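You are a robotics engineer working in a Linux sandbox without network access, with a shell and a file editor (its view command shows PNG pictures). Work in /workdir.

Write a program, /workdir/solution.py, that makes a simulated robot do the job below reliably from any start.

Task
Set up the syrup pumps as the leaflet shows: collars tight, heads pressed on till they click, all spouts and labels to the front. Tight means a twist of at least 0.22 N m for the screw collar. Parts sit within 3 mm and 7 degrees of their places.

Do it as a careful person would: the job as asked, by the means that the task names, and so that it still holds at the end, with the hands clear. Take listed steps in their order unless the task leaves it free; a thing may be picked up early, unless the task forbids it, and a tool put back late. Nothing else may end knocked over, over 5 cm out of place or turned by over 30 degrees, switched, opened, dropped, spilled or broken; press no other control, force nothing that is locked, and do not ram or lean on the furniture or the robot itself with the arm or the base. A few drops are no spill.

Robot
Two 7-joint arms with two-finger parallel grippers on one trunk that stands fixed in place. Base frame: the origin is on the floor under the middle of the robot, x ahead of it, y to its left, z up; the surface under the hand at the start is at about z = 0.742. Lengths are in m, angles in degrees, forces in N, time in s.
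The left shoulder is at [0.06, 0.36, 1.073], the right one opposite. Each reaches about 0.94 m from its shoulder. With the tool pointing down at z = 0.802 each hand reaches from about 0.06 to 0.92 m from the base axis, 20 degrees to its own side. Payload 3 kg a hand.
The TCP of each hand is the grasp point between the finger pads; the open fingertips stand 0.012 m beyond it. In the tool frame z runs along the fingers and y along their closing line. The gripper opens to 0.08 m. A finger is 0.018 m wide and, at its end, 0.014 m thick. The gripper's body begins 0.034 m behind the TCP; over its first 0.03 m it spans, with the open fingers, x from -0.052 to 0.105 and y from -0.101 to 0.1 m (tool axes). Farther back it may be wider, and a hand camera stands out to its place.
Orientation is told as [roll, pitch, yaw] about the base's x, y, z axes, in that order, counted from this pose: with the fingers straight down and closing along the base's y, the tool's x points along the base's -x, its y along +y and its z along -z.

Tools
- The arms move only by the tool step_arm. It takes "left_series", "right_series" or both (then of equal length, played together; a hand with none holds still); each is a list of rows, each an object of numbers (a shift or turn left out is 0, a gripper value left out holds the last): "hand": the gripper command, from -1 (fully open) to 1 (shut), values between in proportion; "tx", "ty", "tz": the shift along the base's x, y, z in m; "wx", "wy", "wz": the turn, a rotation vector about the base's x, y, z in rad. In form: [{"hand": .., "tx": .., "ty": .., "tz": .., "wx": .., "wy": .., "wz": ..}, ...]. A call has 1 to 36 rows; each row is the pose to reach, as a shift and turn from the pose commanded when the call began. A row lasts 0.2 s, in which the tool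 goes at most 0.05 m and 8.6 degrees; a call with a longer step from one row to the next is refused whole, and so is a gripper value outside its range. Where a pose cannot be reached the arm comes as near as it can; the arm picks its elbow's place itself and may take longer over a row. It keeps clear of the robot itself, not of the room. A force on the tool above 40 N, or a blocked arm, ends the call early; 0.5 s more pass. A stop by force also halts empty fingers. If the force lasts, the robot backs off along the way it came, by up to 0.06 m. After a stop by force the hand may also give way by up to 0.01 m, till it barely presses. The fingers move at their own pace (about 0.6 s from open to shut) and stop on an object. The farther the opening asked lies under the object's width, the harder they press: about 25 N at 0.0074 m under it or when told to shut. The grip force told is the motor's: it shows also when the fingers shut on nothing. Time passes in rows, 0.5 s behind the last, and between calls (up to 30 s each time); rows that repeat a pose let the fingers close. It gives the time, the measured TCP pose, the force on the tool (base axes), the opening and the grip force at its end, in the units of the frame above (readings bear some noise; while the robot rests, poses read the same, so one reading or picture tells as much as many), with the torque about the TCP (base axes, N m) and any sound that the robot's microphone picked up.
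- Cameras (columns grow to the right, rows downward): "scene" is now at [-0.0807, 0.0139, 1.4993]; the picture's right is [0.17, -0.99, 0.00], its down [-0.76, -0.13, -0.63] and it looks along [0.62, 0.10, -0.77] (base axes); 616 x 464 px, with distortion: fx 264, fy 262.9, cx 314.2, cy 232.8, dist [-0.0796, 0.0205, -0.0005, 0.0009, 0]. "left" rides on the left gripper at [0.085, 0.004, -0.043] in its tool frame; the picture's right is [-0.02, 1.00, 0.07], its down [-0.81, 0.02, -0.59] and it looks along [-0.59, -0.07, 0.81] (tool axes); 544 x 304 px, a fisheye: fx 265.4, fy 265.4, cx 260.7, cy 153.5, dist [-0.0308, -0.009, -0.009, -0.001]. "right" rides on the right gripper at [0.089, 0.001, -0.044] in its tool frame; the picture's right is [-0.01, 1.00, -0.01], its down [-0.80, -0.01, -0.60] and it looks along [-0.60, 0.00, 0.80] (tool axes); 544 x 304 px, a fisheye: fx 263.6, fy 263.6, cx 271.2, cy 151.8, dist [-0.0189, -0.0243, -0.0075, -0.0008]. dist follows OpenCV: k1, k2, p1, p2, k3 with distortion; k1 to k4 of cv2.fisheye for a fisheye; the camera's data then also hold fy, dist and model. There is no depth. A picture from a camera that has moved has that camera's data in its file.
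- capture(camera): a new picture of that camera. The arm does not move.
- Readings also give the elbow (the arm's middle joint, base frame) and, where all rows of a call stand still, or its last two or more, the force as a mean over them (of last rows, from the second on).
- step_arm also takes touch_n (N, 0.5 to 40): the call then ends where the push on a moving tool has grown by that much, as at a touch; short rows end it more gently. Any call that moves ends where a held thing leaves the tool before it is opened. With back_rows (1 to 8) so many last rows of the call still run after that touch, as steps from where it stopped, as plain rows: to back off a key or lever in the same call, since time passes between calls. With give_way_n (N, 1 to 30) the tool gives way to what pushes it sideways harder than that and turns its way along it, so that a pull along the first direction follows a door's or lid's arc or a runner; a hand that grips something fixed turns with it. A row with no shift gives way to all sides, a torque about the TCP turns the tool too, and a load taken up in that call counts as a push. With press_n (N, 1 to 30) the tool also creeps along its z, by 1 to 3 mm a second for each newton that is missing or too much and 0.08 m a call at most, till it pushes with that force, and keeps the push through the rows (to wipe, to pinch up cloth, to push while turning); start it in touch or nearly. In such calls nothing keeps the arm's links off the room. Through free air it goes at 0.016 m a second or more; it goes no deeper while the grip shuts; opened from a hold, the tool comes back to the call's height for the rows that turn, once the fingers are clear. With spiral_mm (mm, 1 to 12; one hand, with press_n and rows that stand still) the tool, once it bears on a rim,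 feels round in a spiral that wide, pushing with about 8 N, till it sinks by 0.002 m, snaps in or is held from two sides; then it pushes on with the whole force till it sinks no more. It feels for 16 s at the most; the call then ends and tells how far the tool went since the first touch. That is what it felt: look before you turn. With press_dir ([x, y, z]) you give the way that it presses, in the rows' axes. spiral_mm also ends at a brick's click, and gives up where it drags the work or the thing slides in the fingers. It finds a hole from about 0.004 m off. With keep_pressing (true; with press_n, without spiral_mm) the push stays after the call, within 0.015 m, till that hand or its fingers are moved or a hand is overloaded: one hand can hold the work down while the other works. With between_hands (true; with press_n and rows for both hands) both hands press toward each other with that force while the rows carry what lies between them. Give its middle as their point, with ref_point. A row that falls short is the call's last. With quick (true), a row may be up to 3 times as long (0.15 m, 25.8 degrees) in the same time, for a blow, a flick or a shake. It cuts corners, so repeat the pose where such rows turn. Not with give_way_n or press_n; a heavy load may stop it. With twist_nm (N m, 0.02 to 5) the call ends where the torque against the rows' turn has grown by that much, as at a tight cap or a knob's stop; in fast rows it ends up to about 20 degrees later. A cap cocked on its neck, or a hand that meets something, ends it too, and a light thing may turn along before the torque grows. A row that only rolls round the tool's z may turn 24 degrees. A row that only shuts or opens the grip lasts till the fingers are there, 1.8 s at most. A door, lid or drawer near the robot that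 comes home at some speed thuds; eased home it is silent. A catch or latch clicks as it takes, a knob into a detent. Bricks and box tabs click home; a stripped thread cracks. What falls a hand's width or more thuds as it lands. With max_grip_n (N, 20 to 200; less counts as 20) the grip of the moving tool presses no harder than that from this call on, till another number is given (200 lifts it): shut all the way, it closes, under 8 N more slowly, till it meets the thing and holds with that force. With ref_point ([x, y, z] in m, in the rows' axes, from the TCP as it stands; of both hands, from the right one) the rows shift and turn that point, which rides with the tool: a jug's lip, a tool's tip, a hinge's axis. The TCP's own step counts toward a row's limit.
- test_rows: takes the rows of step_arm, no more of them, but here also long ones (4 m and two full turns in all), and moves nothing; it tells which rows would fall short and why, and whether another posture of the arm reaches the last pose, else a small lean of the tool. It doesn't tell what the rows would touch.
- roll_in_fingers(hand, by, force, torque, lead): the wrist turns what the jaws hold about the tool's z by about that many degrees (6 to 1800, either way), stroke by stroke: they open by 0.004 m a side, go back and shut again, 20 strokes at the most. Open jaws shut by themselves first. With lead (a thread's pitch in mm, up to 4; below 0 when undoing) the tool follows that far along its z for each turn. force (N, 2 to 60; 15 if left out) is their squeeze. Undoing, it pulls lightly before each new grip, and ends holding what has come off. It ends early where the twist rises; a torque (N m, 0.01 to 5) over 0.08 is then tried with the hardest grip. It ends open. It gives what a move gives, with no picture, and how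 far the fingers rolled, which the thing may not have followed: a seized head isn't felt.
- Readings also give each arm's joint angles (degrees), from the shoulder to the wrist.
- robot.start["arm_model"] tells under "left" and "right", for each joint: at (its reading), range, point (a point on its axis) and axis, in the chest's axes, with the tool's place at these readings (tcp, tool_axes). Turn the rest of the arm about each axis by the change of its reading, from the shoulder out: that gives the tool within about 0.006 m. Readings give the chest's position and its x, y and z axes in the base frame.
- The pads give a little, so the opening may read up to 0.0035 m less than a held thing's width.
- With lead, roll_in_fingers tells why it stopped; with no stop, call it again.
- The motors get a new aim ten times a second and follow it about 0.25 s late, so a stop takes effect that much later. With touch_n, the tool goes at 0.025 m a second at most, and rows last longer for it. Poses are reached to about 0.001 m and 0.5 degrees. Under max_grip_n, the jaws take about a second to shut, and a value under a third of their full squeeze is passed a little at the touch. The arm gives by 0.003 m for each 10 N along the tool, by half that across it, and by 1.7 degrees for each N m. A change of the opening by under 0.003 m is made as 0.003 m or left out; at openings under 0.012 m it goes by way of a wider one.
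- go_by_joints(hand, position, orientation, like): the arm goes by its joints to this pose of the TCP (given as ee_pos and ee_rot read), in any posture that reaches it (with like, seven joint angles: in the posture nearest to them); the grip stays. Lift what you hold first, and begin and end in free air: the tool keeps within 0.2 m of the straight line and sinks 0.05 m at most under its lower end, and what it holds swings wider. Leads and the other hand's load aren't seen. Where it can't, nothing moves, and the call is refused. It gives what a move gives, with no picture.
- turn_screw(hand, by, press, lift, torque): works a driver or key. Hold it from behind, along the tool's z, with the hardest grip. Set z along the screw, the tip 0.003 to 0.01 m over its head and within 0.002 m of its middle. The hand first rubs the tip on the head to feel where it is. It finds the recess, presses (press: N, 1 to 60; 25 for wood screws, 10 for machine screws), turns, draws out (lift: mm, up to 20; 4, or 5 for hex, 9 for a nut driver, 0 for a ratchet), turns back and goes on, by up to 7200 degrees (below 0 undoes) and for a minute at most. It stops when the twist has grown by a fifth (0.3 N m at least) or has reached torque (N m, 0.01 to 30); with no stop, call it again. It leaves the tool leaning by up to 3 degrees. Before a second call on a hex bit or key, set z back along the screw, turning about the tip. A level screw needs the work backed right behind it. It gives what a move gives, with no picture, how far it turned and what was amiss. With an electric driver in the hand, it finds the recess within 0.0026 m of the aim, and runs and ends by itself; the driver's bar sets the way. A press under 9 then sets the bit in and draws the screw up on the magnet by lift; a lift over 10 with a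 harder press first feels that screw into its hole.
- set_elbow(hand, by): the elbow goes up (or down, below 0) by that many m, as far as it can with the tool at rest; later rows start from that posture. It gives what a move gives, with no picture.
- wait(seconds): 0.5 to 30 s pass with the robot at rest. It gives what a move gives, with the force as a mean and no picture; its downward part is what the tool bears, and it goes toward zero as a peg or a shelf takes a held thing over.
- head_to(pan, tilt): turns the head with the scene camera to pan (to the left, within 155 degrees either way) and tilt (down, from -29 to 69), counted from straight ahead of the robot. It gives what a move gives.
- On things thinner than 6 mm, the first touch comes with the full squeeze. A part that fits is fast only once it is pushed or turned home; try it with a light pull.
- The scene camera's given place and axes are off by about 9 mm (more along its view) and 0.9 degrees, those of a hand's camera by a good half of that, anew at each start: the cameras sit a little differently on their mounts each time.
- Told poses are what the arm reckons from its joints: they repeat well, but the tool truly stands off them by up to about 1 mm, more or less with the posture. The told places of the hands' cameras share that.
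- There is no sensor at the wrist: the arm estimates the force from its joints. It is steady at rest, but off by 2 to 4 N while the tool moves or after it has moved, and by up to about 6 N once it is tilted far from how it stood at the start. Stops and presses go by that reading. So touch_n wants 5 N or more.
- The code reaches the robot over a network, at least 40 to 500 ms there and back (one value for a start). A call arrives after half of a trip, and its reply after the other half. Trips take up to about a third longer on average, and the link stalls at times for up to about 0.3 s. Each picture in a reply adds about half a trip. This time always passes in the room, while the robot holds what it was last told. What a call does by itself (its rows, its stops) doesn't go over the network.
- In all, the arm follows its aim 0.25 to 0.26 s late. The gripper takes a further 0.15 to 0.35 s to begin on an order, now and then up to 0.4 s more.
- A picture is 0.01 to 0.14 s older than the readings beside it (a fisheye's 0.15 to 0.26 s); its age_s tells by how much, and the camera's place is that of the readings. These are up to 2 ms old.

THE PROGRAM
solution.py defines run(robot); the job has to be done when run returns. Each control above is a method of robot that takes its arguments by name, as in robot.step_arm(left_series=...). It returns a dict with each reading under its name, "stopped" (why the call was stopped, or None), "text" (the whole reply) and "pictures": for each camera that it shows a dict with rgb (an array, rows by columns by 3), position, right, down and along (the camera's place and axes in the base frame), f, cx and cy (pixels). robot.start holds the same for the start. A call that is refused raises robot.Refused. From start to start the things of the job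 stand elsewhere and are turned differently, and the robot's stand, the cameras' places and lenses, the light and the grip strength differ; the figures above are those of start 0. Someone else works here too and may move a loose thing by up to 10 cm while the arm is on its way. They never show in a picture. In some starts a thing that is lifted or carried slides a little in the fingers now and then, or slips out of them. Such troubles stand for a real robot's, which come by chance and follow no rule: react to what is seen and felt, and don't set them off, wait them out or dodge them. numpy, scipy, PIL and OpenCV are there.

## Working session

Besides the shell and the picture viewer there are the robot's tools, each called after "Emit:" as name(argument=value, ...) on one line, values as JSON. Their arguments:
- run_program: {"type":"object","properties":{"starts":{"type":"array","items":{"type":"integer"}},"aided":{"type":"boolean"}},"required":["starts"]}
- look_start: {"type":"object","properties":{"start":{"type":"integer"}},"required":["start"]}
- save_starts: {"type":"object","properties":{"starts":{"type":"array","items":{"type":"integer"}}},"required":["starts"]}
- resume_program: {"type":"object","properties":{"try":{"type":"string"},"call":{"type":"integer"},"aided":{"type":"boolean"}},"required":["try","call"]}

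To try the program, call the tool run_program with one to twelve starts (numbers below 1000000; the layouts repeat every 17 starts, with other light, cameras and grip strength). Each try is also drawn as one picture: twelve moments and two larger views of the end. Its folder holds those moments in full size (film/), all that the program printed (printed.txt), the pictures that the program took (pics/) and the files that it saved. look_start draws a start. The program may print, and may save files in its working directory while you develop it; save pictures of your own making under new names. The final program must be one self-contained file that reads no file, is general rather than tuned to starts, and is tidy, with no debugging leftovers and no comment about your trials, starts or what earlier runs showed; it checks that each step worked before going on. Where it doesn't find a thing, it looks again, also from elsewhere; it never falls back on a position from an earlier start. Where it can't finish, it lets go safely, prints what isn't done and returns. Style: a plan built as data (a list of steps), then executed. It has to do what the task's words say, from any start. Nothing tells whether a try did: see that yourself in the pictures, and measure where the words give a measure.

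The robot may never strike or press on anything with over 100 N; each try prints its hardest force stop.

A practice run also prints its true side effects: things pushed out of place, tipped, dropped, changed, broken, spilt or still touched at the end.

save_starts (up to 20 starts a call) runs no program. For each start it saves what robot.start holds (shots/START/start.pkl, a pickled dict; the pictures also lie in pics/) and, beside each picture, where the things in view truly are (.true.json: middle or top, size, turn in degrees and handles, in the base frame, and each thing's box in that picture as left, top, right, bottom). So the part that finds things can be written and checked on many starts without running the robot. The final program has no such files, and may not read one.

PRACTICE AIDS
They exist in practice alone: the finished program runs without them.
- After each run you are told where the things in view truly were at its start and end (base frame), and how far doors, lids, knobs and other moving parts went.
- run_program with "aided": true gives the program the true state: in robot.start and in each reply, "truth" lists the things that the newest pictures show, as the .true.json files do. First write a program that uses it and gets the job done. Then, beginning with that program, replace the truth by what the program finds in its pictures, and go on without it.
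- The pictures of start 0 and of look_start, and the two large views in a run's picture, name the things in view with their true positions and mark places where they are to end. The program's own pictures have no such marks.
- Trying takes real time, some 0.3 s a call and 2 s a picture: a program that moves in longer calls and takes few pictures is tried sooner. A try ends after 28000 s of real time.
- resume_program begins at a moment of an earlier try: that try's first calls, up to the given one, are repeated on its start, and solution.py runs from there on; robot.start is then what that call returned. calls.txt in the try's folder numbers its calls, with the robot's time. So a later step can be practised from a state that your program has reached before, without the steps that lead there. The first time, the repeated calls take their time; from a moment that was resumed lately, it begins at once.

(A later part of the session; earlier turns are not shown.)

```bash
cd /workdir && cat src/00_geometry.py src/10_models.py src/20_camera.py
```

```text
"""Sets up the syrup station: trough, name plates, bottles, pump stems, screw collars and pump heads.

Every part has a small solid model. The models are found in the pictures by colour and fitted to the edges;
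the same fit calibrates the hand cameras. Grasps are chosen against these models, and each part is looked at
before it is taken, in the fingers, and after it is let go.

Poses are 4 x 4 matrices in the base frame. Lengths are in m, but models are drawn in mm. Angles are in degrees.
"""
import itertools
from contextlib import suppress
from dataclasses import dataclass, field, replace
from functools import cached_property, lru_cache

import cv2
import numpy as np
from scipy import ndimage
from scipy.spatial import ConvexHull
from scipy.spatial.transform import Rotation

MM = 0.001
X, Y, Z = np.eye(3)
SIDES = ("left", "right")
FLAVOURS = ("maple", "berry", "honey")


class Trouble(Exception):
    """A move or a check did not go as planned; the step looks again and retries."""


class Refusal(Trouble):
    """The robot refused a call, and nothing moved."""


# ---------------------------------------------------------------------------------------------- geometry

def pose(rotation=None, position=(0.0, 0.0, 0.0)):
    matrix = np.eye(4)
    if rotation is not None:
        matrix[:3, :3] = rotation
    matrix[:3, 3] = position
    return matrix


def shift(vector):
    return pose(None, vector)


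def turn(axis, degrees):
    return pose(Rotation.from_rotvec(np.radians(degrees) * np.asarray(axis, float)).as_matrix())


def inverse(matrix):
    return pose(matrix[:3, :3].T, -matrix[:3, :3].T @ matrix[:3, 3])


def apply(matrix, points):
    return np.asarray(points) @ matrix[:3, :3].T + matrix[:3, 3]


def unit(vectors):
    return vectors / np.maximum(np.linalg.norm(vectors, axis=-1, keepdims=True), 1e-12)


def nudged(matrix, twist):
    """The pose shifted by twist[:3] and turned about its own origin by the rotation vector twist[3:]."""
    return pose(Rotation.from_rotvec(twist[3:]).as_matrix() @ matrix[:3, :3], matrix[:3, 3] + twist[:3])


def twist_between(first, second):
    """The twist that nudges the first pose onto the second."""
    return np.r_[second[:3, 3] - first[:3, 3], Rotation.from_matrix(second[:3, :3] @ first[:3, :3].T).as_rotvec()]


def gap_between(first, second):
    """Distance and angle between two poses."""
    twist = twist_between(first, second)
    return np.linalg.norm(twist[:3]), np.degrees(np.linalg.norm(twist[3:]))


def angle_between(first, second):
    return float(np.degrees(np.arccos(np.clip(unit(first) @ unit(second), -1.0, 1.0))))


def swing(first, second):
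    """The shortest turn that takes one direction to another."""
    axis = np.cross(first, second)
    if np.linalg.norm(axis) < 1e-9:
        axis = np.cross(first, np.eye(3)[np.argmin(np.abs(first))])
    return turn(unit(axis), angle_between(first, second))


def heading(vector):
    return float(np.degrees(np.arctan2(vector[1], vector[0])))


class Shape:
    """A union of convex pieces, with points along its edges and points on its surface."""

    def __init__(self, pieces, spacing=3.0):
        pieces = [np.asarray(piece, float) * MM for piece in pieces]
        hulls = [ConvexHull(piece) for piece in pieces]
        faces = [np.unique(hull.equations.round(7) + 0.0, axis=0) for hull in hulls]
        self.pieces, self.corners = pieces, np.vstack(pieces)
        self.low, self.high = self.corners.min(0), self.corners.max(0)
        self.middle = (self.low + self.high) / 2
        self.radius = np.linalg.norm(self.corners - self.middle, axis=1).max()
        self.planes = np.vstack(faces).astype(np.float32)
        self.starts = np.cumsum([0] + [len(planes) for planes in faces[:-1]])
        edges = np.vstack([self._edge_samples(hull, spacing * MM) for hull in hulls])
        edges = edges[self.distance(edges[:, 0] + 0.2 * MM * unit(edges[:, 2] + edges[:, 3])) > 0]
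        self.edge_points, self.edge_directions, self.edge_normals = edges[:, 0], edges[:, 1], edges[:, 2:]
        skin = np.vstack([self._face_samples(*both, max(spacing, 3.0) * MM) for both in zip(pieces, faces)])
        skin = skin[self.distance(skin[:, 0] + 0.2 * MM * skin[:, 1]) > 0]
        self.skin, self.skin_normals = skin[:, 0], skin[:, 1]
        cloud = np.vstack([self.edge_points, self.skin])
        self.cloud = cloud[np.unique(np.round(cloud / (spacing * MM)), axis=0, return_index=True)[1]]

    @staticmethod
    def _edge_samples(hull, spacing):
        """Rows of point, direction and the normals of the two faces that meet there."""
        edges = {}
        for face, (corners, neighbours) in enumerate(zip(hull.simplices, hull.neighbors)):
            for opposite, other in enumerate(neighbours):
                normals = hull.equations[[face, other], :3]
                if normals[0] @ normals[1] < 0.9999:
                    edges[tuple(sorted(np.delete(corners, opposite)))] = normals
        rows = []
        for ends, normals in sorted(edges.items()):
            start, end = hull.points[list(ends)]
            count = max(1, int(np.linalg.norm(end - start) / spacing + 0.37))
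            direction = unit(end - start)
            rows += [[start + (end - start) * (i + 0.5) / count, direction, *normals] for i in range(count)]
        return np.array(rows)

    @staticmethod
    def _face_samples(corners, planes, spacing):
        """Rows of point and normal."""
        rows = []
        for plane in planes:
            own = corners[np.abs(corners @ plane[:3] + plane[3]) < 1e-6]
            middle = own.mean(0)
            axes = np.linalg.svd(own - middle)[2][:2]
            counts = (np.abs((own - middle) @ axes.T).max(0) / spacing).astype(int)
            grid = np.stack(np.meshgrid(*[np.arange(-n, n + 1) for n in counts]), -1).reshape(-1, 2)
            points = middle + spacing * grid @ axes
            points = points[(points @ planes[:, :3].T + planes[:, 3]).max(1) < 1e-6]
            rows.append(np.stack([points, np.broadcast_to(plane[:3], points.shape)], 1))
        return np.vstack(rows)

    def distance(self, points):
        """A lower bound on the distance of each point from the shape, negative inside."""
        heights = self.planes[:, :3] @ points.T.astype(np.float32) + self.planes[:, 3:]
        return np.min([piece.max(0) for piece in np.split(heights, self.starts[1:])], axis=0)

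    def entry(self, eye, points, margin=0.0):
        """Where each ray from the eye enters the shape, as a share of the way to its point (inf: nowhere)."""
        room = (margin - self.planes[:, :3] @ eye - self.planes[:, 3]).astype(np.float32)[:, None]
        speed = self.planes[:, :3] @ (points - eye).T.astype(np.float32)
        share = room / np.where(np.abs(speed) < 1e-9, np.float32(1e-9), speed)
        enters = np.split(np.where(speed <= -1e-9, share, np.float32(0)), self.starts[1:])
        leaves = np.split(np.where(speed > -1e-9, share, np.float32(np.inf)), self.starts[1:])
        enter, leave = np.array([e.max(0) for e in enters]), np.array([e.min(0) for e in leaves])
        return np.where(enter < leave, enter, np.inf).min(0)


def box(x, y, z):
    """Corners of a box; each argument is a half width or a (low, high) pair."""
    return np.array(list(itertools.product(*[(-v, v) if np.isscalar(v) else v for v in (x, y, z)])), float)


def lathe(*rings, sides=24):
    """A solid of revolution about z from (radius, height) pairs."""
    angles = np.arange(sides) * 2 * np.pi / sides
    return np.array([[r * np.cos(a), r * np.sin(a), z] for r, z in rings for a in angles])


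def rounded_square(*rings):
    """A solid from level squares with round corners, given as (half width, corner radius, height)."""
    arc = np.radians([0, 30, 60, 90])
    return np.array([[sx * (half - r + r * np.cos(a)), sy * (half - r + r * np.sin(a)), z]
                     for half, r, z in rings for sx in (-1, 1) for sy in (-1, 1) for a in arc])


def rod(start, end, radius):
    along = np.subtract(end, start, dtype=float)
    return apply(shift(start) @ swing(Z, along), lathe((radius, 0), (radius, np.linalg.norm(along)), sides=12))


def walls(x, y, half_x, half_y, thickness, heights):
    """Four walls round a rectangle with these outer half widths."""
    long = [box((s * half_x, s * (half_x - thickness)), half_y, heights) for s in (-1, 1)]
    short = [box(half_x, (s * half_y, s * (half_y - thickness)), heights) for s in (-1, 1)]
    return [wall + (x, y, 0) for wall in long + short]


# ---------------------------------------------------------------------------------------------- models
# Each part is drawn as it sits in the finished station: its foot at z = 0 and its front toward -x.

BAY_PITCH, FLOOR = 84.3, 5.7
POCKET_X, SLOT_X, TRAY_X = 42.2, -8.6, -51.0
POCKET_TOP, SLOT_TOP, TRAY_TOP = 37.7, 18.2, 10.2
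BAYS = (BAY_PITCH, 0.0, -BAY_PITCH)
FINGERTIP, PALM = 12.0, 34.0
STAND_PITCH, STAND_FOOT, HOLDER_FOOT = 58.5, 6.3, 5.0
COLOURS = {"rack": "metal", "leaflet": "metal", "leaflet foot": "metal", "stand": "wood", "holder": "wood",
           "board": "wood", "bottle": "vivid", "plate": "vivid", "stem": "white", "trough": "dark",
           "collar": "dark", "head": "dark"}


@lru_cache(None)
def shape_of(kind):
    if kind == "rack":
        pieces = [box(74, 132, (0, 5)), box(82.8, 140.3, (4.8, FLOOR)),
                  *walls(TRAY_X, 0, 31, 114.4, 3, (FLOOR, TRAY_TOP))]
        for y in BAYS:
            pieces += walls(POCKET_X, y, 33.2, 33.2, 2.7, (FLOOR, POCKET_TOP))
            pieces += walls(SLOT_X, y, 6.1, 30, 2.2, (FLOOR, SLOT_TOP))
        return Shape(pieces, 5.0)
    return Shape(*{
        "trough": ([box(23, 106.7, (0, 3)), *walls(0, 0, 25.9, 109.6, 3, (1.8, 19))], 4.0),
        "plate": ([box(2.7, 25.8, (0, 37.3))], 2.0),
        "bottle": ([rounded_square((26, 5, 0), (28.1, 6.2, 3), (28.1, 6.2, 92), (26, 6.2, 97), (16.5, 16, 103)),
                    lathe((16.5, 100), (16.5, 118.5))], 4.0),
        "stem": ([lathe((2.9, 0), (2.9, 66), sides=12), lathe((3, 63), (10.7, 79), (10.7, 109)),
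                  lathe((15.6, 108.5), (15.6, 112)), lathe((7.1, 111), (7.1, 143.3)),
                  lathe((3.5, 143), (3.5, 152), (2.8, 154.7), sides=12)], 2.5),
        "collar": ([lathe((21, 0), (22.3, 1.2), (22.3, 18.7), (21.2, 20.3), sides=40)], 3.0),
        "head": ([lathe((10.4, 0), (11.4, 1), (11.4, 21)),
                  lathe((15.5, 19.3), (16.7, 20.5), (16.7, 25.6), (15.5, 26.7), sides=32),
                  rod((0, 0, 20.2), (-69.6, 0, 17.1), 4), rod((-68.1, 0, 17.6), (-77, 0, 9.3), 4)], 2.5),
        "leaflet": ([[(x, y, z) for x, z in ((0, 0), (144, 265), (170, 0)) for y in (-210, 210)]], 12.0),
        "leaflet foot": ([box((0, 40), 210, (0, 6))], 8.0),
        "stand": ([box(41.3, 94, (0, 5)), box(25, (84, 94), (5, 110)), box(25, (-94, -84), (5, 110)),
                   box(25, 94, (109, 115))], 6.0),
        "holder": ([box(20.4, 114.6, (0, 5)), box((3.6, 20.4), 114.6, (0, 17)),
                    box((-20.4, -3.6), 114.6, (0, 17))], 5.0),
        "board": ([box(30.6, 79, (0, 12.5))], 5.0),
    }[kind])


@lru_cache(None)
def finger_shape(opening_mm):
    """Both fingers in the tool frame, as the hand's camera sees them."""
    half = opening_mm / 2
    pad = box(9, (half, half + 15), (-6, FINGERTIP))
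    shank = np.vstack([box(9, (half + 8, half + 15), (-6, -5)), box(10.5, (half + 16, half + 27), (-24, -23))])
    root = box(10.5, (half + 9, half + 27), (-36, -22))
    return Shape([piece * (1, side, 1) for piece in (pad, shank, root) for side in (-1, 1)], 10.0)


@lru_cache(None)
def pad_shape():
    """The dark pads of the open fingers."""
    return Shape([box(8.8, (39.7 * side, 49.5 * side), (-5.8, 9.8)) for side in (-1, 1)], 1.5)


@lru_cache(None)
def gripper_shape(opening_mm):
    """The room that the fingers, palm, camera and wrist take in the tool frame, also on their way in."""
    half = opening_mm / 2
    pad = box(9, (half, half + 15), (-36, FINGERTIP))
    shank = np.vstack([box(9, (half, half + 15), (-6, -5)), box(10.5, (half, half + 28), (-36, -22))])
    palm = np.vstack([box(15, 100, (-PALM - 1, -PALM)), box(31, 102, (-110, -42))])
    return Shape([piece * (1, side, 1) for piece in (pad, shank) for side in (-1, 1)]
                 + [palm, box((-56, 0), 22, (-110, -42)), box((0, 113), 30, (-110, -38)),
                    lathe((92, -135), (92, -103), sides=12), lathe((70, -270), (70, -130), sides=8)], 14.0)


@dataclass(eq=False)
class Body:
    """A shape at a place."""
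    kind: str
    shape: Shape
    pose: np.ndarray
    scale: float = 1.0
    colour: str = None      # the colour map that shows it
    flavour: str = None
    steady: bool = True     # whether nothing is known to have moved it since it was measured
    fast: bool = False      # whether it is screwed, clamped or clicked in place

    def to_base(self, points):
        return apply(self.pose, self.scale * np.asarray(points))

    def to_model(self, points):
        return apply(inverse(self.pose), points) / self.scale

    def at(self, new_pose):
        return replace(self, pose=new_pose)

    @property
    def middle(self):
        return self.to_base(self.shape.middle)

    def distance(self, points):
        return self.scale * self.shape.distance(self.to_model(points))

    def entry(self, eye, points, margin=0.0):
        """As Shape.entry, in the base frame."""
        shares = np.full(len(points), np.inf)
        miss = np.linalg.norm(np.cross(unit(points - eye), self.middle - eye), axis=1)
        near = miss < self.scale * self.shape.radius + 2 * margin
        if near.any():
            shares[near] = self.shape.entry(self.to_model(eye), self.to_model(points[near]), margin)
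        return shares


# ---------------------------------------------------------------------------------------------- cameras

GAMMA = 2.2


@dataclass(eq=False)
class Mount:
    """How a camera truly sits, counted from the place that the robot tells for it."""
    error: np.ndarray = field(default_factory=pose)
    known: bool = False
    table_tint: np.ndarray = None


class View:
    """One picture of a hand's fisheye camera."""

    def __init__(self, picture, mount, tool, opening):
        axes = np.column_stack([picture["right"], picture["down"], picture["along"]])
        self.told = pose(Rotation.from_matrix(axes).as_matrix(), picture["position"])
        self.mount = mount
        self.wobble = np.zeros(6)
        self.focal = np.array([picture["f"], picture["fy"]])
        self.centre = np.array([picture["cx"], picture["cy"]])
        self.distortion = picture["dist"]
        self.light = cv2.GaussianBlur(np.asarray(picture["rgb"], np.float32) ** GAMMA, (0, 0), 0.7)
        self.image = self.light ** (1 / GAMMA)
        self.size = np.array(self.image.shape[1::-1])
        self.fingers = Body("fingers", finger_shape(round(opening / MM)), tool)
        self.pads = Body("pads", pad_shape(), tool, colour="dark") if opening > 0.0795 else None

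    @property
    def pose(self):
        return nudged(self.told @ self.mount.error, self.wobble)

    @property
    def eye(self):
        return self.pose[:3, 3]

    @cached_property
    def colours(self):
        return colour_maps(self)

    def project(self, points):
        """Pixels of the points, and whether each lies in the picture."""
        local = apply(inverse(self.pose), points)
        k = self.distortion
        aside = np.maximum(np.hypot(local[..., 0], local[..., 1]), 1e-9)
        angle = np.arctan2(aside, local[..., 2])
        square = angle ** 2
        bent = angle * (1 + square * (k[0] + square * (k[1] + square * (k[2] + square * k[3]))))
        pixels = local[..., :2] * (bent / aside)[..., None] * self.focal + self.centre
        return pixels, (angle < 1.0) & ((pixels > 3) & (pixels < self.size - 4)).all(-1)

    def sample(self, image, pixels):
        flat = np.clip(pixels, -9, 9999).reshape(-1, 2).astype(np.float32)
        grid = np.resize(flat, (len(flat) // 256 + 1, 256, 2))
        values = cv2.remap(image, grid, None, cv2.INTER_LINEAR, borderMode=cv2.BORDER_REPLICATE)
        return values.reshape(-1, *image.shape[2:])[:len(flat)].reshape(pixels.shape[:-1] + image.shape[2:])

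    def unhidden(self, points, bodies, margin=1.0 * MM, fingers=True):
        """Which points lie in the picture with neither the fingers nor one of the bodies in front of them."""
        eye = self.eye
        free = self.project(points)[1]
        blockers = [(body, margin) for body in bodies]
        if fingers:
            blockers.append((self.fingers, 1.5 * MM if self.mount.known else 8 * MM))
        for body, room in blockers:
            free[free] = body.entry(eye, points[free], room) > 1
        return free

    def depth_map(self, bodies, colour):
        """For each pixel, how far off it can show something new of this colour, given the fingers and the bodies."""
        depth = np.full(self.image.shape[:2], 9.0, np.float32)
        pieces = [(0 if colour in LOOKS_LIKE.get(body.kind, [body.colour]) else
                   np.linalg.norm(piece - self.eye, axis=1).max(), piece)
                  for body in [*bodies, self.fingers] for piece in map(body.to_base, body.shape.pieces)]
        for distance, piece in sorted(pieces, key=lambda entry: -entry[0]):
            pixels, inside = self.project(piece)
            if inside.any():
                cv2.fillConvexPoly(depth, cv2.convexHull(pixels.round().astype(np.int32)), float(distance))
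        return cv2.erode(depth, np.ones((5, 5) if self.mount.known else (31, 31)))


LOOKS_LIKE = {"rack": ("white", "metal"), "leaflet": ("white", "metal", "wood", "dark")}
```

```bash
cd /workdir && cat src/25_colour.py src/30_fit.py src/35_search.py
```

```text
def colour_logs(rgb):
    """Redness, yellowness and brightness; a camera's cast and the light only add to these."""
    logs = np.log(rgb + 6)
    return np.stack([logs[..., 0] - logs[..., 1], logs[..., 1] - logs[..., 2], logs.max(-1)], -1)


def rises(values, low, high):
    """0 at low, 1 at high."""
    return np.clip((values - low) / (high - low), 0, 1)


def learn_table_tint(views, height):
    """Notes on each mount how its camera shows the table top, which covers most of the work area."""
    area = np.stack(np.meshgrid(np.linspace(0.45, 0.85, 40), np.linspace(-0.4, 0.6, 100), [height]), -1).reshape(-1, 3)
    for mount in {view.mount for view in views}:
        samples = [view.sample(view.image, pixels[inside])
                   for view in views if view.mount is mount for pixels, inside in [view.project(area)]]
        logs = colour_logs(np.vstack(samples))
        mount.table_tint = np.median(logs, axis=0)
        for reach in (0.1, 0.05):
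            alike = np.linalg.norm((logs - mount.table_tint)[:, :2], axis=1) < reach
            mount.table_tint = np.median(logs[alike], axis=0)


def table_mask(logs):
    """The even stretches of a picture that have the table's colour somewhere; sheen and soft shadows belong to them."""
    smooth = cv2.GaussianBlur(logs * np.float32([2, 2, 1]), (0, 0), 1.0)
    slope = np.sqrt(sum(np.square(change).sum(-1) for change in np.gradient(smooth, axis=(0, 1))))
    tint = np.linalg.norm(smooth[..., :2], axis=-1) / 2
    stretches = ndimage.label(ndimage.binary_opening((slope < 0.028) & (tint < 0.2), np.ones((3, 3))))[0]
    share = np.bincount(stretches.ravel(), ((tint < 0.05) & (logs[..., 2] > -0.6)).ravel()) / np.bincount(stretches.ravel())
    return (share > 0.2)[stretches] & (stretches > 0)


def colour_maps(view):
    """For each material, how much every pixel looks like it (0 to 1). Colours count from the table's."""
    logs = (colour_logs(view.image) - view.mount.table_tint).astype(np.float32)
    table = table_mask(logs)
    red, yellow, light = np.moveaxis(logs, -1, 0)
    if table.mean() > 0.03:
        light = light - np.percentile(light[table], 60).astype(np.float32)
    warm = red + yellow
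    saturation = np.maximum(warm, red + 0.1) - 0.2
    chroma = np.exp(light) * (1 - np.exp(-saturation))
    tinted = rises(warm, 0.04, 0.13)
    vivid = rises(saturation - 0.5 * light, 0.45, 0.8) * rises(chroma, 0.15, 0.3)
    wood = (1 - vivid) * rises(saturation, 0.14, 0.3) * rises(light, -0.7, -0.3)
    bright = (1 - vivid) * rises(light + 0.55 * tinted, 0.15, 0.55)
    maps = {"vivid": vivid, "wood": wood, "white": bright * rises(saturation, 0.45, 0.2),
            "metal": bright * rises(saturation, 0.6, 0.25),
            "dark": rises(chroma, 0.36, 0.2) * rises(light - tinted, -0.65, -1.3)}
    for name in ("wood", "white"):
        maps[name] = cv2.morphologyEx(maps[name], cv2.MORPH_OPEN, np.ones((3, 3)))
    return {"table": table.astype(np.float32), **{name: likeness * ~table for name, likeness in maps.items()}}

# ---------------------------------------------------------------------------------------------- edge fitting

@dataclass
class Edges:
    """Points on a body's edges as one picture shows them."""
    points: np.ndarray      # in the base frame
    pixels: np.ndarray
    normals: np.ndarray     # across the edge in the picture, outward on an outline
    gains: np.ndarray       # pixels along the normal for each m that the point moves
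    outline: np.ndarray     # whether the body ends here


def visible_edges(body, view, others, inner=False, limit=260):
    """Points on the body's outline and, if asked, on its inner edges."""
    shape, eye = body.shape, view.eye
    sight = body.to_model(eye) - shape.edge_points
    facing = np.einsum("nij,nj->ni", shape.edge_normals, sight) > 0
    sharp = np.einsum("ni,ni->n", shape.edge_normals[:, 0], shape.edge_normals[:, 1]) < 0.5
    rim = facing[:, 0] != facing[:, 1]
    chosen = np.flatnonzero(rim | (sharp & facing[:, 0] & inner))
    outward = unit(shape.edge_normals[chosen].sum(1)) @ body.pose[:3, :3].T
    points = body.to_base(shape.edge_points[chosen])
    across = unit(np.cross(shape.edge_directions[chosen] @ body.pose[:3, :3].T, points - eye))
    across *= np.where(np.einsum("ni,ni->n", across, outward) < 0, -1, 1)[:, None]
    probes = points + 0.4 * MM * np.where(rim[chosen, None], across, outward)
    own = body.entry(eye, probes)
    keep = np.flatnonzero(own > 1 if inner else np.isinf(own))
    keep = keep[view.unhidden(probes[keep] + 1.5 * MM * unit(eye - probes[keep]), others, 0.5 * MM,
                              fingers=body is not view.pads)]
    keep = keep[::len(keep) // (limit * (3 if inner else 1)) + 1]
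    points, across = points[keep], across[keep]
    pixels = view.project(points)[0]
    slopes = (view.project(points[:, None] + 0.1 * MM * np.eye(3))[0] - pixels[:, None]) / (0.1 * MM)
    along = np.einsum("nij,ni->nj", slopes, np.cross(across, points - eye))
    normals = unit(along[:, ::-1] * (1, -1))
    normals *= np.where(np.einsum("nij,ni,nj->n", slopes, across, normals) < 0, -1, 1)[:, None]
    return Edges(points, pixels, normals, np.einsum("nij,nj->ni", slopes, normals), np.isinf(own[keep]))


def match_edges(body, view, edges, reach):
    """How many pixels along its normal each edge lies in the picture, and how clear it is there (0 to 1)."""
    steps = np.arange(-reach - 2.0, reach + 2.1, 0.5)
    line = edges.pixels[:, None] + steps[:, None] * edges.normals[:, None]
    aside = 1.5 * (edges.normals[:, ::-1] * (1, -1))[:, None]
    profile = sum(view.sample(view.light, line + side * aside) for side in (-1, 0, 1)) / 3
    change = np.linalg.norm(profile[:, 4:-2] - profile[:, 2:-4], axis=-1)
    before, peak, after = change[:, :-2], change[:, 1:-1], change[:, 2:]
    logs = np.log(profile ** (1 / GAMMA) + 25)
    contrast = np.linalg.norm(logs[:, 6:-2] - logs[:, 2:-6], axis=-1)
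    own = view.sample(view.colours[body.colour] - view.colours["table"], line)
    if body.colour == "dark":
        own = 0.3 * own - logs @ (-1, 0.7, 2)
    right_way = np.where(edges.outline[:, None], np.clip(0.4 + 1.2 * (own[:, :-8] - own[:, 8:]), 0.1, 1), 1)
    merit = ((peak >= before) & (peak > after)) * right_way * contrast ** 2 / (contrast ** 2 + 0.09 ** 2)
    offsets = steps[4:-4]
    best = np.argmax(merit ** 2 * contrast ** 0.3 * np.exp(-(offsets / reach) ** 2), axis=1)
    at = np.arange(len(best)), best
    bend = np.minimum(before[at] - 2 * peak[at] + after[at], -1e-6)
    return offsets[best] + np.clip(0.25 * (before[at] - after[at]) / bend, -0.5, 0.5), merit[at]


def edge_equations(body, view, others, reach):
    """Edges, their offsets in the picture, and robust weights."""
    inner = body.kind in ("rack", "trough") and reach <= 3
    edges = visible_edges(body, view, [other for other in others if other is not body], inner)
    offsets, merit = match_edges(body, view, edges, reach)
    return edges, offsets, merit / (1 + (offsets / (0.3 * reach)) ** 2)


def motion_rows(edges, pivot):
    """How each edge offset answers to a twist about the pivot."""
    return np.hstack([edges.gains, np.cross(edges.points - pivot, edges.gains)])


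def fit(body, views, others, slack, reaches, stray=0.6 * MM):
    """Moves the body onto its edges in the views; returns the share of its visible edges that they confirm.

    slack is how far each part of a twist may be expected to go (or their covariance), and stray how far the body
    may seem to lie off in a single view."""
    start, strays, confirmed = body.pose, np.zeros((len(views), 3)), 0.0
    prior = np.eye(6 + strays.size) / stray ** 2
    prior[:6, :6] = np.linalg.inv(np.diag(np.square(slack)) if np.ndim(slack) == 1 else slack)
    for reach in reaches:
        normal, pull = prior.copy(), prior @ np.r_[twist_between(body.pose, start), -strays.ravel()]
        seen = confirmed = 0.0
        for i, view in enumerate(views):
            edges, offsets, weights = edge_equations(body.at(shift(strays[i]) @ body.pose), view, others, reach)
            rows = np.hstack([motion_rows(edges, body.pose[:3, 3]), edges.gains])
            where = np.r_[:6, 6 + 3 * i:9 + 3 * i]
            normal[np.ix_(where, where)] += EDGE_TRUST * rows.T @ (rows * weights[:, None])
            pull[where] += EDGE_TRUST * rows.T @ (offsets * weights)
            seen, confirmed = seen + len(weights), confirmed + weights.sum()
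        step = np.linalg.solve(normal, pull)
        body.pose, strays = nudged(body.pose, step[:6]), strays + step[6:].reshape(-1, 3)
        confirmed /= max(seen, 12)
    return confirmed


def settle(body, views, others):
    """As fit, for a thing at rest that was roughly found: it keeps its height and tilt unless the edges object."""
    wide = (20, 20, 14, 14) * (body.kind in ("rack", "stand", "board", "holder"))
    level = fit(body, views, others, LEVEL_SLACK, wide + FAR[1:])
    tipped = body.at(body.pose)
    free = fit(tipped, views, others, FREE_SLACK, FAR[2:])
    if free > level + 0.08:
        body.pose = tipped.pose
        return free
    return level


def calibrate(world, views, bodies, reaches):
    """Fits the bodies' places, the kit's scale, the table's height and the cameras' mounts to all views at once.

    Each hand's own finger pads help, since they are where the tool is."""
    mounts = list({id(view.mount): view.mount for view in views}.values())
    column = {id(thing): 2 + 6 * i for i, thing in enumerate([*mounts, *views, *bodies])}
    size = 2 + 6 * len(column)

    def block(thing):
        return column[id(thing)] + np.arange(6)

    for reach in reaches:
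        normal, pull = np.zeros((size, size)), np.zeros(size)
        normal[[0, 1], [0, 1]] = 1 / np.square([0.03, world.table_slack])
        priors = [(m, MOUNT_SLACK, twist_between(m.error, pose())) for m in mounts]
        priors += [(view, WOBBLE_SLACK, -view.wobble) for view in views]
        priors += [(body, LEVEL_SLACK, np.zeros(6)) for body in bodies]
        for thing, slack, wish in priors:
            normal[block(thing), block(thing)] += 1 / slack ** 2
            pull[block(thing)] += wish / slack ** 2
        for view, body in itertools.product(views, bodies):
            edges, offsets, weights = edge_equations(body, view, world.bodies(), reach)
            camera = -motion_rows(edges, view.eye)
            growth = np.einsum("ni,ni->n", edges.gains, edges.points - (*body.pose[:2, 3], world.table))
            rows = np.column_stack([growth, edges.gains[:, 2], camera @ np.kron(np.eye(2), view.told[:3, :3]),
                                    camera, motion_rows(edges, body.pose[:3, 3])])
            where = np.r_[0, 1, block(view.mount), block(view), block(body)]
            normal[np.ix_(where, where)] += EDGE_TRUST * rows.T @ (rows * weights[:, None])
            pull[where] += EDGE_TRUST * rows.T @ (offsets * weights)
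        for view in (view for view in views if view.pads):
            edges, offsets, weights = edge_equations(view.pads, view, [], reach + 2)
            rows, where = -motion_rows(edges, view.eye), block(view.mount)
            offsets, rows = offsets + rows @ view.wobble, rows @ np.kron(np.eye(2), view.told[:3, :3])
            normal[np.ix_(where, where)] += PAD_TRUST * rows.T @ (rows * weights[:, None])
            pull[where] += PAD_TRUST * rows.T @ (offsets * weights)
        step = np.linalg.solve(normal, pull)
        world.resize(1 + step[0], step[1])
        for mount in mounts:
            mount.error = nudged(mount.error, step[block(mount)])
        for view in views:
            view.wobble = view.wobble + step[block(view)]
        for body in bodies:
            body.pose = nudged(body.pose, step[block(body)] * (1, 1, 0, 0, 0, 1))


EDGE_TRUST, PAD_TRUST = 0.25, 0.08
MOUNT_SLACK = np.array([4 * MM] * 3 + [0.008] * 3)
WOBBLE_SLACK = np.array([0.3 * MM] * 3 + [0.0008] * 3)
LEVEL_SLACK = np.array([10 * MM, 10 * MM, 0.01 * MM, 1e-4, 1e-4, 0.3])
FREE_SLACK = np.array([10 * MM, 10 * MM, 3 * MM, 0.15, 0.15, 0.3])
STILL_SLACK = np.array([0.8 * MM, 0.8 * MM, 0.01 * MM, 1e-4, 1e-4, 0.012])
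NEAR, FAR = (4, 3, 3, 2, 2), (15, 11, 8, 6, 4, 3, 2, 2)



# ---------------------------------------------------------------------------------------------- searching

def colour_volume(views, colour, blockers, grid):
    """How well all the views that see a grid point agree on the colour there."""
    total, weight = np.zeros(grid.shape[:-1], np.float32), np.zeros(grid.shape[:-1], np.float32)
    for view in views:
        pixels, inside = view.project(grid)
        distance = np.linalg.norm(grid[inside] - view.eye, axis=-1)
        maps = np.dstack([np.sqrt(view.colours[colour]), view.depth_map(blockers, colour)])
        likeness, free = view.sample(maps, pixels[inside]).T
        seen = (distance < free) * 0.3 / np.maximum(distance, 0.2)
        total[inside] += seen * likeness
        weight[inside] += seen
    return (total / (weight + 0.15)) ** 3


def probe_points(body, margin, count=70):
    """Points just inside and well outside the body, for telling its colour from its surroundings."""
    shape = body.shape
    inner, around = (body.to_base(shape.skin + depth * shape.skin_normals) for depth in (-1.5 * MM, margin))
    low, high = inner[:, 2].min() - 2 * MM, inner[:, 2].max() + 2 * MM
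    around = around[(around[:, 2] > low) & (around[:, 2] < high)]
    for drop in np.arange(0, high - low, margin):
        around = around[body.distance(around - drop * Z) > 0.7 * margin]
    picker = np.random.default_rng(0)
    return picker.choice(inner, count), picker.choice(around, count)


def search(body, rests, yaws, views, blockers, region, cell):
    """Likely poses of the body with their scores, best first: rest poses, turned and shifted within the region."""
    probes = [probe_points(body.at(rest), max(6 * MM, 1.7 * cell)) for rest in rests]
    everything = np.vstack([points for both in probes for points in both])
    pad = int(np.linalg.norm(everything[:, :2], axis=1).max() / cell) + 2
    floor, storey = everything[:, 2].min(), 1.5 * cell
    xs, ys = (np.arange(low - pad * cell, high + pad * cell, cell) for low, high in zip(*region))
    zs = np.arange(floor, everything[:, 2].max() + storey, storey)
    grid = np.stack(np.meshgrid(zs, xs, ys, indexing="ij"), -1)[..., [1, 2, 0]].astype(np.float32)
    volume = colour_volume(views, body.colour, blockers, grid)
    width, length = len(xs) - 2 * pad, len(ys) - 2 * pad
    found = []
    for rest, (inner, around) in zip(rests, probes):
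        scores = np.zeros((len(yaws), width, length), np.float32)
        for score, yaw in zip(scores, yaws):
            for points, gather in ((inner, np.add), (around, np.subtract)):
                cells = (apply(turn(Z, yaw), points) - floor * Z) / (cell, cell, storey) + (pad, pad, 0)
                for i, j, k in cells.round().astype(int):
                    gather(score, volume[k, i:i + width, j:j + length], out=score)
        best = scores.max(0) / len(inner)
        peaks = np.argwhere((best == ndimage.maximum_filter(best, 9)) & (best > 0.04))
        found += [(best[i, j], shift((xs[i + pad], ys[j + pad], 0)) @ turn(Z, yaws[scores[:, i, j].argmax()]) @ rest)
                  for i, j in peaks]
    return sorted(found, key=lambda entry: -entry[0])


def colour_contrast(body, places, views, others):
    """For each place, how much more the views show the body's colour within it than around it."""
    probes = body.to_model(np.stack(probe_points(body, 8 * MM)))
    likeness = colour_volume(views, body.colour, others, np.stack([body.at(p).to_base(probes) for p in places]))
    return likeness.mean(2) @ (1, -1)


def nearest_views(views, body, others, count=6):
    points = body.to_base(body.shape.cloud[::len(body.shape.cloud) // 20])
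    return sorted(views, key=lambda view: -view.unhidden(points, others).mean()
                  / np.linalg.norm(view.eye - body.middle))[:count]
```

```bash
cd /workdir && cat src/40_world.py
```

```text
# ---------------------------------------------------------------------------------------------- the work area

NOMINAL_TABLE = 0.742
WORK_AREA = np.array([(0.2, -0.62), (1.02, 0.8)])

# For each kind: the search grid (mm), the yaws to try, and the ways it can rest as (roll, pitch, mm above the table).
SEARCHES = {
    "rack": (8, range(-88, 92, 4), [(0, 0, 0)]),
    "leaflet foot": (8, range(-45, 48, 3), [(0, 0, 0)]),
    "stand": (8, range(-90, 90, 5), [(0, 0, 0)]),
    "holder": (5, range(-90, 90, 3), [(0, 0, 0)]),
    "board": (6, range(-90, 90, 5), [(0, 0, 0)]),
    "trough": (4, range(-90, 90, 3), [(0, 0, 0)]),
    "plate": (3, range(-90, 90, 10), [(0, 0, 5), (0, 90, 0), (0, 90, 15)]),
    "bottle": (6, range(0, 360, 10), [(0, 0, 0), (0, 90, 0)]),
    "stem": (4, range(0, 360, 6), [(0, 0, 6), (0, 83, 0), (0, 105, 0)]),
    "collar": (4, range(0, 180, 15), [(0, 0, 0), (0, 90, 0)]),
    "head": (3, range(0, 360, 5), [(0, 0, 0), (0, 0, 12), (0, 15, 0), (0, 15, 12), (0, -12, 12),
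                                   (75, 0, 0), (-75, 0, 0), (180, 0, 0)]),
}

# Where the print is on the front face and a plain patch to compare it with (heights), the half width of both,
# how much paler than the plain patch the print looks, and the turns that change nothing but the print's place.
PRINTS = {"bottle": ((52, 80), (36, 44), 17, 0.5, [turn(Z, angle) for angle in (0, 90, 180, 270)]),
          "plate": ((21.5, 27.5), (31.5, 34.5), 17, 0.2, [pose(), turn(Z, 180), turn(X, 180), turn(Y, 180)])}

# The merits from which a thing counts as found in a search, and as confirmed by close views.
FOUND, CONFIRMED = 0.1, 0.22


class World:
    """What is known of the table and the things on it."""

    def __init__(self):
        self.table, self.table_slack, self.scale = NOMINAL_TABLE, 10 * MM, 0.97
        self.outline = self.bare = None
        self.known = []

    def bodies(self, *kinds, but=()):
        return [body for body in self.known if (not kinds or body.kind in kinds) and body not in but]

    def new_body(self, kind):
        return Body(kind, shape_of(kind), shift(self.table * Z), self.scale, COLOURS[kind])

    def resize(self, factor, rise):
        for body in self.known:
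            body.scale *= factor
            body.pose = shift(((body.pose[2, 3] - self.table) * (factor - 1) + rise) * Z) @ body.pose
        self.scale *= factor
        self.table += rise

    def cloud(self, but=()):
        """Points all over the known things."""
        return np.vstack([np.empty((0, 3))] + [body.to_base(body.shape.cloud) for body in self.bodies(but=but)])

    def headroom(self, points, but=()):
        """How far each point lies above the height at which it can pass over everything near it."""
        cell, corner, cloud = 0.01, np.array([-0.5, -1.2]), self.cloud(but)
        heights = np.full((240, 240), self.table + (0.125 if len(self.bodies("stem")) == 3 else 0.175))
        np.maximum.at(heights, tuple(((cloud[:, :2] - corner) / cell).astype(int).T), cloud[:, 2])
        cells = np.moveaxis(((points[..., :2] - corner) / cell).astype(int), -1, 0)
        return points[..., 2] - ndimage.maximum_filter(heights, 7)[tuple(cells)] - 0.02

    def resting(self, body, roll, pitch, height):
        """The body's pose when it rests this way over the base's origin."""
        tipped = body.at(turn(Y, pitch) @ turn(X, roll))
        lowest = tipped.to_base(body.shape.corners)[:, 2].min()
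        return shift((*-tipped.middle[:2], self.table + height * MM * body.scale - lowest)) @ tipped.pose

    def find_table(self, views):
        """Notes the outline of the table top, and points in the midst of its bare stretches."""
        grid = np.stack(np.meshgrid(np.arange(0.1, 1.3, 0.01), np.arange(-0.8, 1.0, 0.01), [self.table]), -1)[:, :, 0]
        bare = ndimage.binary_opening(colour_volume(views, "table", [], grid) > 0.15, np.ones((5, 5)))
        patches = ndimage.label(bare)[0]
        large = (np.bincount(patches.ravel()) > 200)[patches] & bare
        if not large.any():
            raise Trouble("the table top is not in sight")
        self.outline = ConvexHull(grid[large, :2]).equations
        self.bare = grid[ndimage.distance_transform_edt(large) > 3]

    def inside_table(self, points, front=True):
        """How far each point lies within the table's edges, with or without the edge that faces the robot."""
        edges = self.outline[front | (self.outline[:, 0] > -0.7)]
        return -(points[..., :2] @ edges[:, :2].T + edges[:, 2]).max(-1)

    def off_the_walls(self, tools):
        """At which of the poses the hand and the wrist keep away from whatever stands round the table."""
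        points = np.stack([tools[..., :3, 3] - back * tools[..., :3, 2] for back in (0, 0.25)])
        return self.inside_table(points, front=False).min(0) > 0.05

    def free_places(self, body):
        """Poses in which the body can be put down with room round it: upright, or lying as it does."""
        cloud = self.cloud(but=[body])[::7]
        apart = np.linalg.norm(self.bare[:, None, :2] - cloud[:, :2], axis=2) - 0.06 * (cloud[:, 2] > self.table + 0.04)
        room = np.minimum(apart.min(1), self.inside_table(self.bare)) - body.shape.radius
        merit = np.minimum(room, 0.04) - 0.15 * np.linalg.norm(self.bare[:, :2] - (0.52, 0), axis=1)
        spots = []
        for point in self.bare[np.argsort(-merit)]:
            if len(spots) < 5 and all(np.linalg.norm(point - spot) > 0.07 for spot in spots):
                spots.append(point)
        rests = [self.resting(body, *SEARCHES[body.kind][2][body.kind == "stem"][:2], 0)]
        if body.pose[2, 2] < 0.8:
            rests.append(self.resting(body, *Rotation.from_matrix(body.pose[:3, :3]).as_euler("xyz", degrees=True)[:2], 0))
        return [shift(spot * (1, 1, 0)) @ turn(Z, yaw) @ rest
                for spot in spots for yaw in range(0, 360, 30) for rest in rests]

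    def candidates(self, kind, views, count, region=WORK_AREA, but=()):
        """The places on the table where the colours suggest a thing of this kind."""
        body, (cell, yaws, rests) = self.new_body(kind), SEARCHES[kind]
        rests = [self.resting(body, *rest) for rest in rests]
        found = search(body, rests, yaws, views, self.bodies(but=but), region, cell * MM)
        chosen = []
        for trial in (body.at(place) for _, place in found):
            crowd = sum(gap_between(trial.pose, other.pose)[0] < 0.03 for other in chosen)
            if len(chosen) < count and crowd < min(len(rests), 4) and self.inside_table(trial.middle) > -0.01:
                chosen.append(trial)
        return [trial.at(trial.pose @ turn(Z, spin)) for trial in chosen
                for spin in ((0, 30, 60) if kind == "bottle" and trial.pose[2, 2] > 0.9 else (0,))]

    def stock_places(self, kind, views, but=()):
        """The places in the stem stand or the plate holder where a thing of this kind may be."""
        body = self.new_body(kind)
        if kind == "stem":
            return [body.at(stand.pose @ shift(np.array([0, y, STAND_FOOT]) * MM * self.scale))
                    for stand in self.bodies("stand") for y in (-STAND_PITCH, 0, STAND_PITCH)]
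        places = [holder.pose @ shift(np.array([0, y, HOLDER_FOOT]) * MM * self.scale)
                  for holder in self.bodies("holder") for y in range(-96, 97, 8)]
        if kind != "plate" or not places:
            return []
        scores = colour_contrast(body, places, views, self.bodies(but=but))
        return [body.at(places[i]) for i in np.flatnonzero(scores > 0.4 * scores.max())]

    def best_of(self, trials, views, count=1, but=()):
        """Fits the trials to the views and returns the best ones that don't overlap anything."""
        others, merits, chosen = self.bodies(but=but), {}, []
        for trial in trials:
            near = nearest_views(views, trial, others)
            edges = settle(trial, near, others)
            merits[trial] = edges * np.sqrt(max(colour_contrast(trial, [trial.pose], near, others)[0], 0))
        for trial in sorted(trials, key=merits.get, reverse=True):
            inner = probe_points(trial, 6 * MM)[0]
            if (merits[trial] > max([FOUND] + [0.5 * merits[best] for best in chosen])
                    and all(np.mean(other.distance(inner) < -2 * MM) < 0.2 for other in others)
                    and all(np.mean(other.distance(inner) < 2 * MM) < 0.2 for other in chosen)):
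                chosen.append(trial)
        return chosen[:count]

    def gather(self, kind, count, views):
        """Adds things of this kind until so many are known; returns whether they are."""
        for attempt in range(count + 1):
            missing = count - len(self.bodies(kind))
            if missing:
                trials = self.candidates(kind, views, 6 + 4 * missing) if attempt else self.stock_places(kind, views)
                self.known += self.best_of(trials, views, missing)
        return len(self.bodies(kind)) == count

    def find_leaflet(self, views):
        """The leaflet stands behind the rack and has a size of its own."""
        region = np.array([(self.bodies("rack")[0].pose[0, 3] + 0.05, -0.3), (1.15, 0.8)])
        trials = [replace(self.new_body("leaflet"), pose=foot.pose, scale=scale)
                  for foot in self.candidates("leaflet foot", views, 3, region)
                  for scale in np.arange(0.88, 1.14, 0.04)]
        merits = [fit(trial, nearest_views(views, trial, self.known), self.known, 4 * LEVEL_SLACK,
                      (24, 24, 16, 16, 10, 8)) for trial in trials]
        return [trials[np.argmax(merits)]] if trials and max(merits) > 0.3 else []

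    def tell_flavours(self, three, views):
        tints = []
        for body in three:
            points, others = probe_points(body, 6 * MM, 200)[0], self.bodies(but=[body])
            logs = np.vstack([colour_logs(view.sample(view.image, view.project(points)[0]))[view.unhidden(points, others)]
                              - view.mount.table_tint for view in nearest_views(views, body, others)])
            strength = np.linalg.norm(logs[:, :2], axis=1)
            tints.append(np.median(logs[strength >= np.percentile(strength, 40)], axis=0))
        for body, flavour in zip(three, flavours_of(tints)):
            body.flavour = flavour

    def open_points(self, body):
        """Points on the body that no other thing encloses."""
        points = body.to_base(body.shape.cloud[::len(body.shape.cloud) // 60])
        free = np.min([other.distance(points) for other in self.bodies(but=[body])], axis=0) > 0
        return points[free] if free.sum() > 3 else points

    def confirm(self, body, views, least=CONFIRMED):
        """Whether the views show the body where it is thought to be; if so, they refine its pose a little."""
        others, still, moved = self.bodies(but=[body]), body.at(body.pose), body.at(body.pose)
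        merit = fit(still, views, others, STILL_SLACK, NEAR)
        if merit < least or table_shows_through(still, views, others):
            return False
        if (settle(moved, views, others) > merit + 0.15
                and still.distance(moved.to_base(body.shape.corners)).max() > 7 * MM):
            return False
        body.pose = still.pose
        return True

    def remeasure(self, body, views):
        """Fits a body that may have moved by a little; returns whether the views show it."""
        others, seen = self.bodies(but=[body]), body.at(body.pose)
        body.steady = settle(seen, views, others) > CONFIRMED and not table_shows_through(seen, views, others)
        if body.steady:
            body.pose = seen.pose
        return body.steady


def table_shows_through(body, views, others):
    """Whether the views show bare table where the body should be."""
    points = probe_points(body, 6 * MM, 400)[0]
    bare = np.concatenate([view.sample(view.colours["table"], view.project(points)[0])[view.unhidden(points, others)]
                           for view in views])
    return bare.sum() > 0.015 * max(len(bare), 200)


def faces_of(body):
    """The body turned in each way that changes nothing but the place of its print."""
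    middle = shift(body.scale * body.shape.middle)
    return [body.at(body.pose @ middle @ turned @ inverse(middle)) for turned in PRINTS[body.kind][4]]


def print_score(body, views, others):
    """How surely the print is where the model has it (0 to 1); unseen, it is less likely to be upside down."""
    points, weight = body.to_base(print_patches(body)), 0.2
    total = weight * (0.5 if body.pose[2, 2] > -0.5 else 0.3)
    for view in views:
        sight = view.eye - points[0].mean(0)
        seen = view.unhidden(points.reshape(-1, 3), others, 0.5 * MM).reshape(2, -1)
        clarity = (-unit(sight) @ body.pose[:3, 0] - 0.35) / np.linalg.norm(sight)
        if clarity > 0 and seen.mean(1).min() > 0.5:
            logs = colour_logs(view.sample(view.image, view.project(points)[0])) - view.mount.table_tint
            vivid = np.average(np.linalg.norm(logs[..., :2] - 0.1, axis=-1), 1, seen)
            total += clarity * rises(1 - vivid[0] / vivid[1], 0, PRINTS[body.kind][3])
            weight += clarity
    return total / weight


def print_patches(body):
    """Points of the model on its print, and on a plain patch of the same face."""
    printed, plain, half = PRINTS[body.kind][:3]
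    return np.stack([np.stack(np.meshgrid(body.shape.low[0] / MM, np.linspace(-half, half, 18),
                                          np.linspace(*heights, 6)), -1).reshape(-1, 3) * MM
                     for heights in (printed, plain)])


def flavours_of(tints):
    """Berry is the reddest of three tints, and honey the yellower and brighter of the other two."""
    berry = np.argmax(np.dot(tints, (1, -1, 0)))
    maple, honey = (i for i in np.argsort(np.dot(tints, (-2, 1, 1.5))) if i != berry)
    names = {berry: "berry", maple: "maple", honey: "honey"}
    return [names[i] for i in range(3)]


def leaflet_panel(leaflet, rows=60, columns=120):
    """A grid of points over the leaflet's last panel, which shows the station from above."""
    across, up = np.meshgrid(np.linspace(-8, -198, columns), np.linspace(0.32, 0.01, rows))
    return leaflet.to_base(np.stack([144 * up, across, 265 * up], -1) * MM)


def read_leaflet(leaflet, view):
    """The flavours from left to right, or None if the drawing does not show clearly."""
    logs = colour_logs(view.sample(view.image, view.project(leaflet_panel(leaflet))[0]))
    logs -= np.median(logs[logs[..., 2] > np.percentile(logs[..., 2], 70)], axis=0)
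    ink = ndimage.binary_opening(logs[..., 2] < -0.2, np.ones((5, 5)))
    rows, columns = np.flatnonzero(ink.mean(1) > 0.3), np.flatnonzero(ink.mean(0) > 0.4)
    if not (35 < len(rows) < 56 and 62 < len(columns) < 88):
        return None
    bottles = logs[rows[len(rows) // 12:len(rows) * 5 // 12]][:, columns[5:-5]]
    tints = []
    for bottle in np.array_split(bottles, 3, axis=1):
        strength = np.linalg.norm(bottle[..., :2], axis=-1) * np.exp(bottle[..., 2])
        tints.append(bottle[strength >= np.percentile(strength, 80)].mean(0))
    return flavours_of(tints) if np.linalg.norm(np.array(tints)[:, :2], axis=1).min() > 0.12 else None
```

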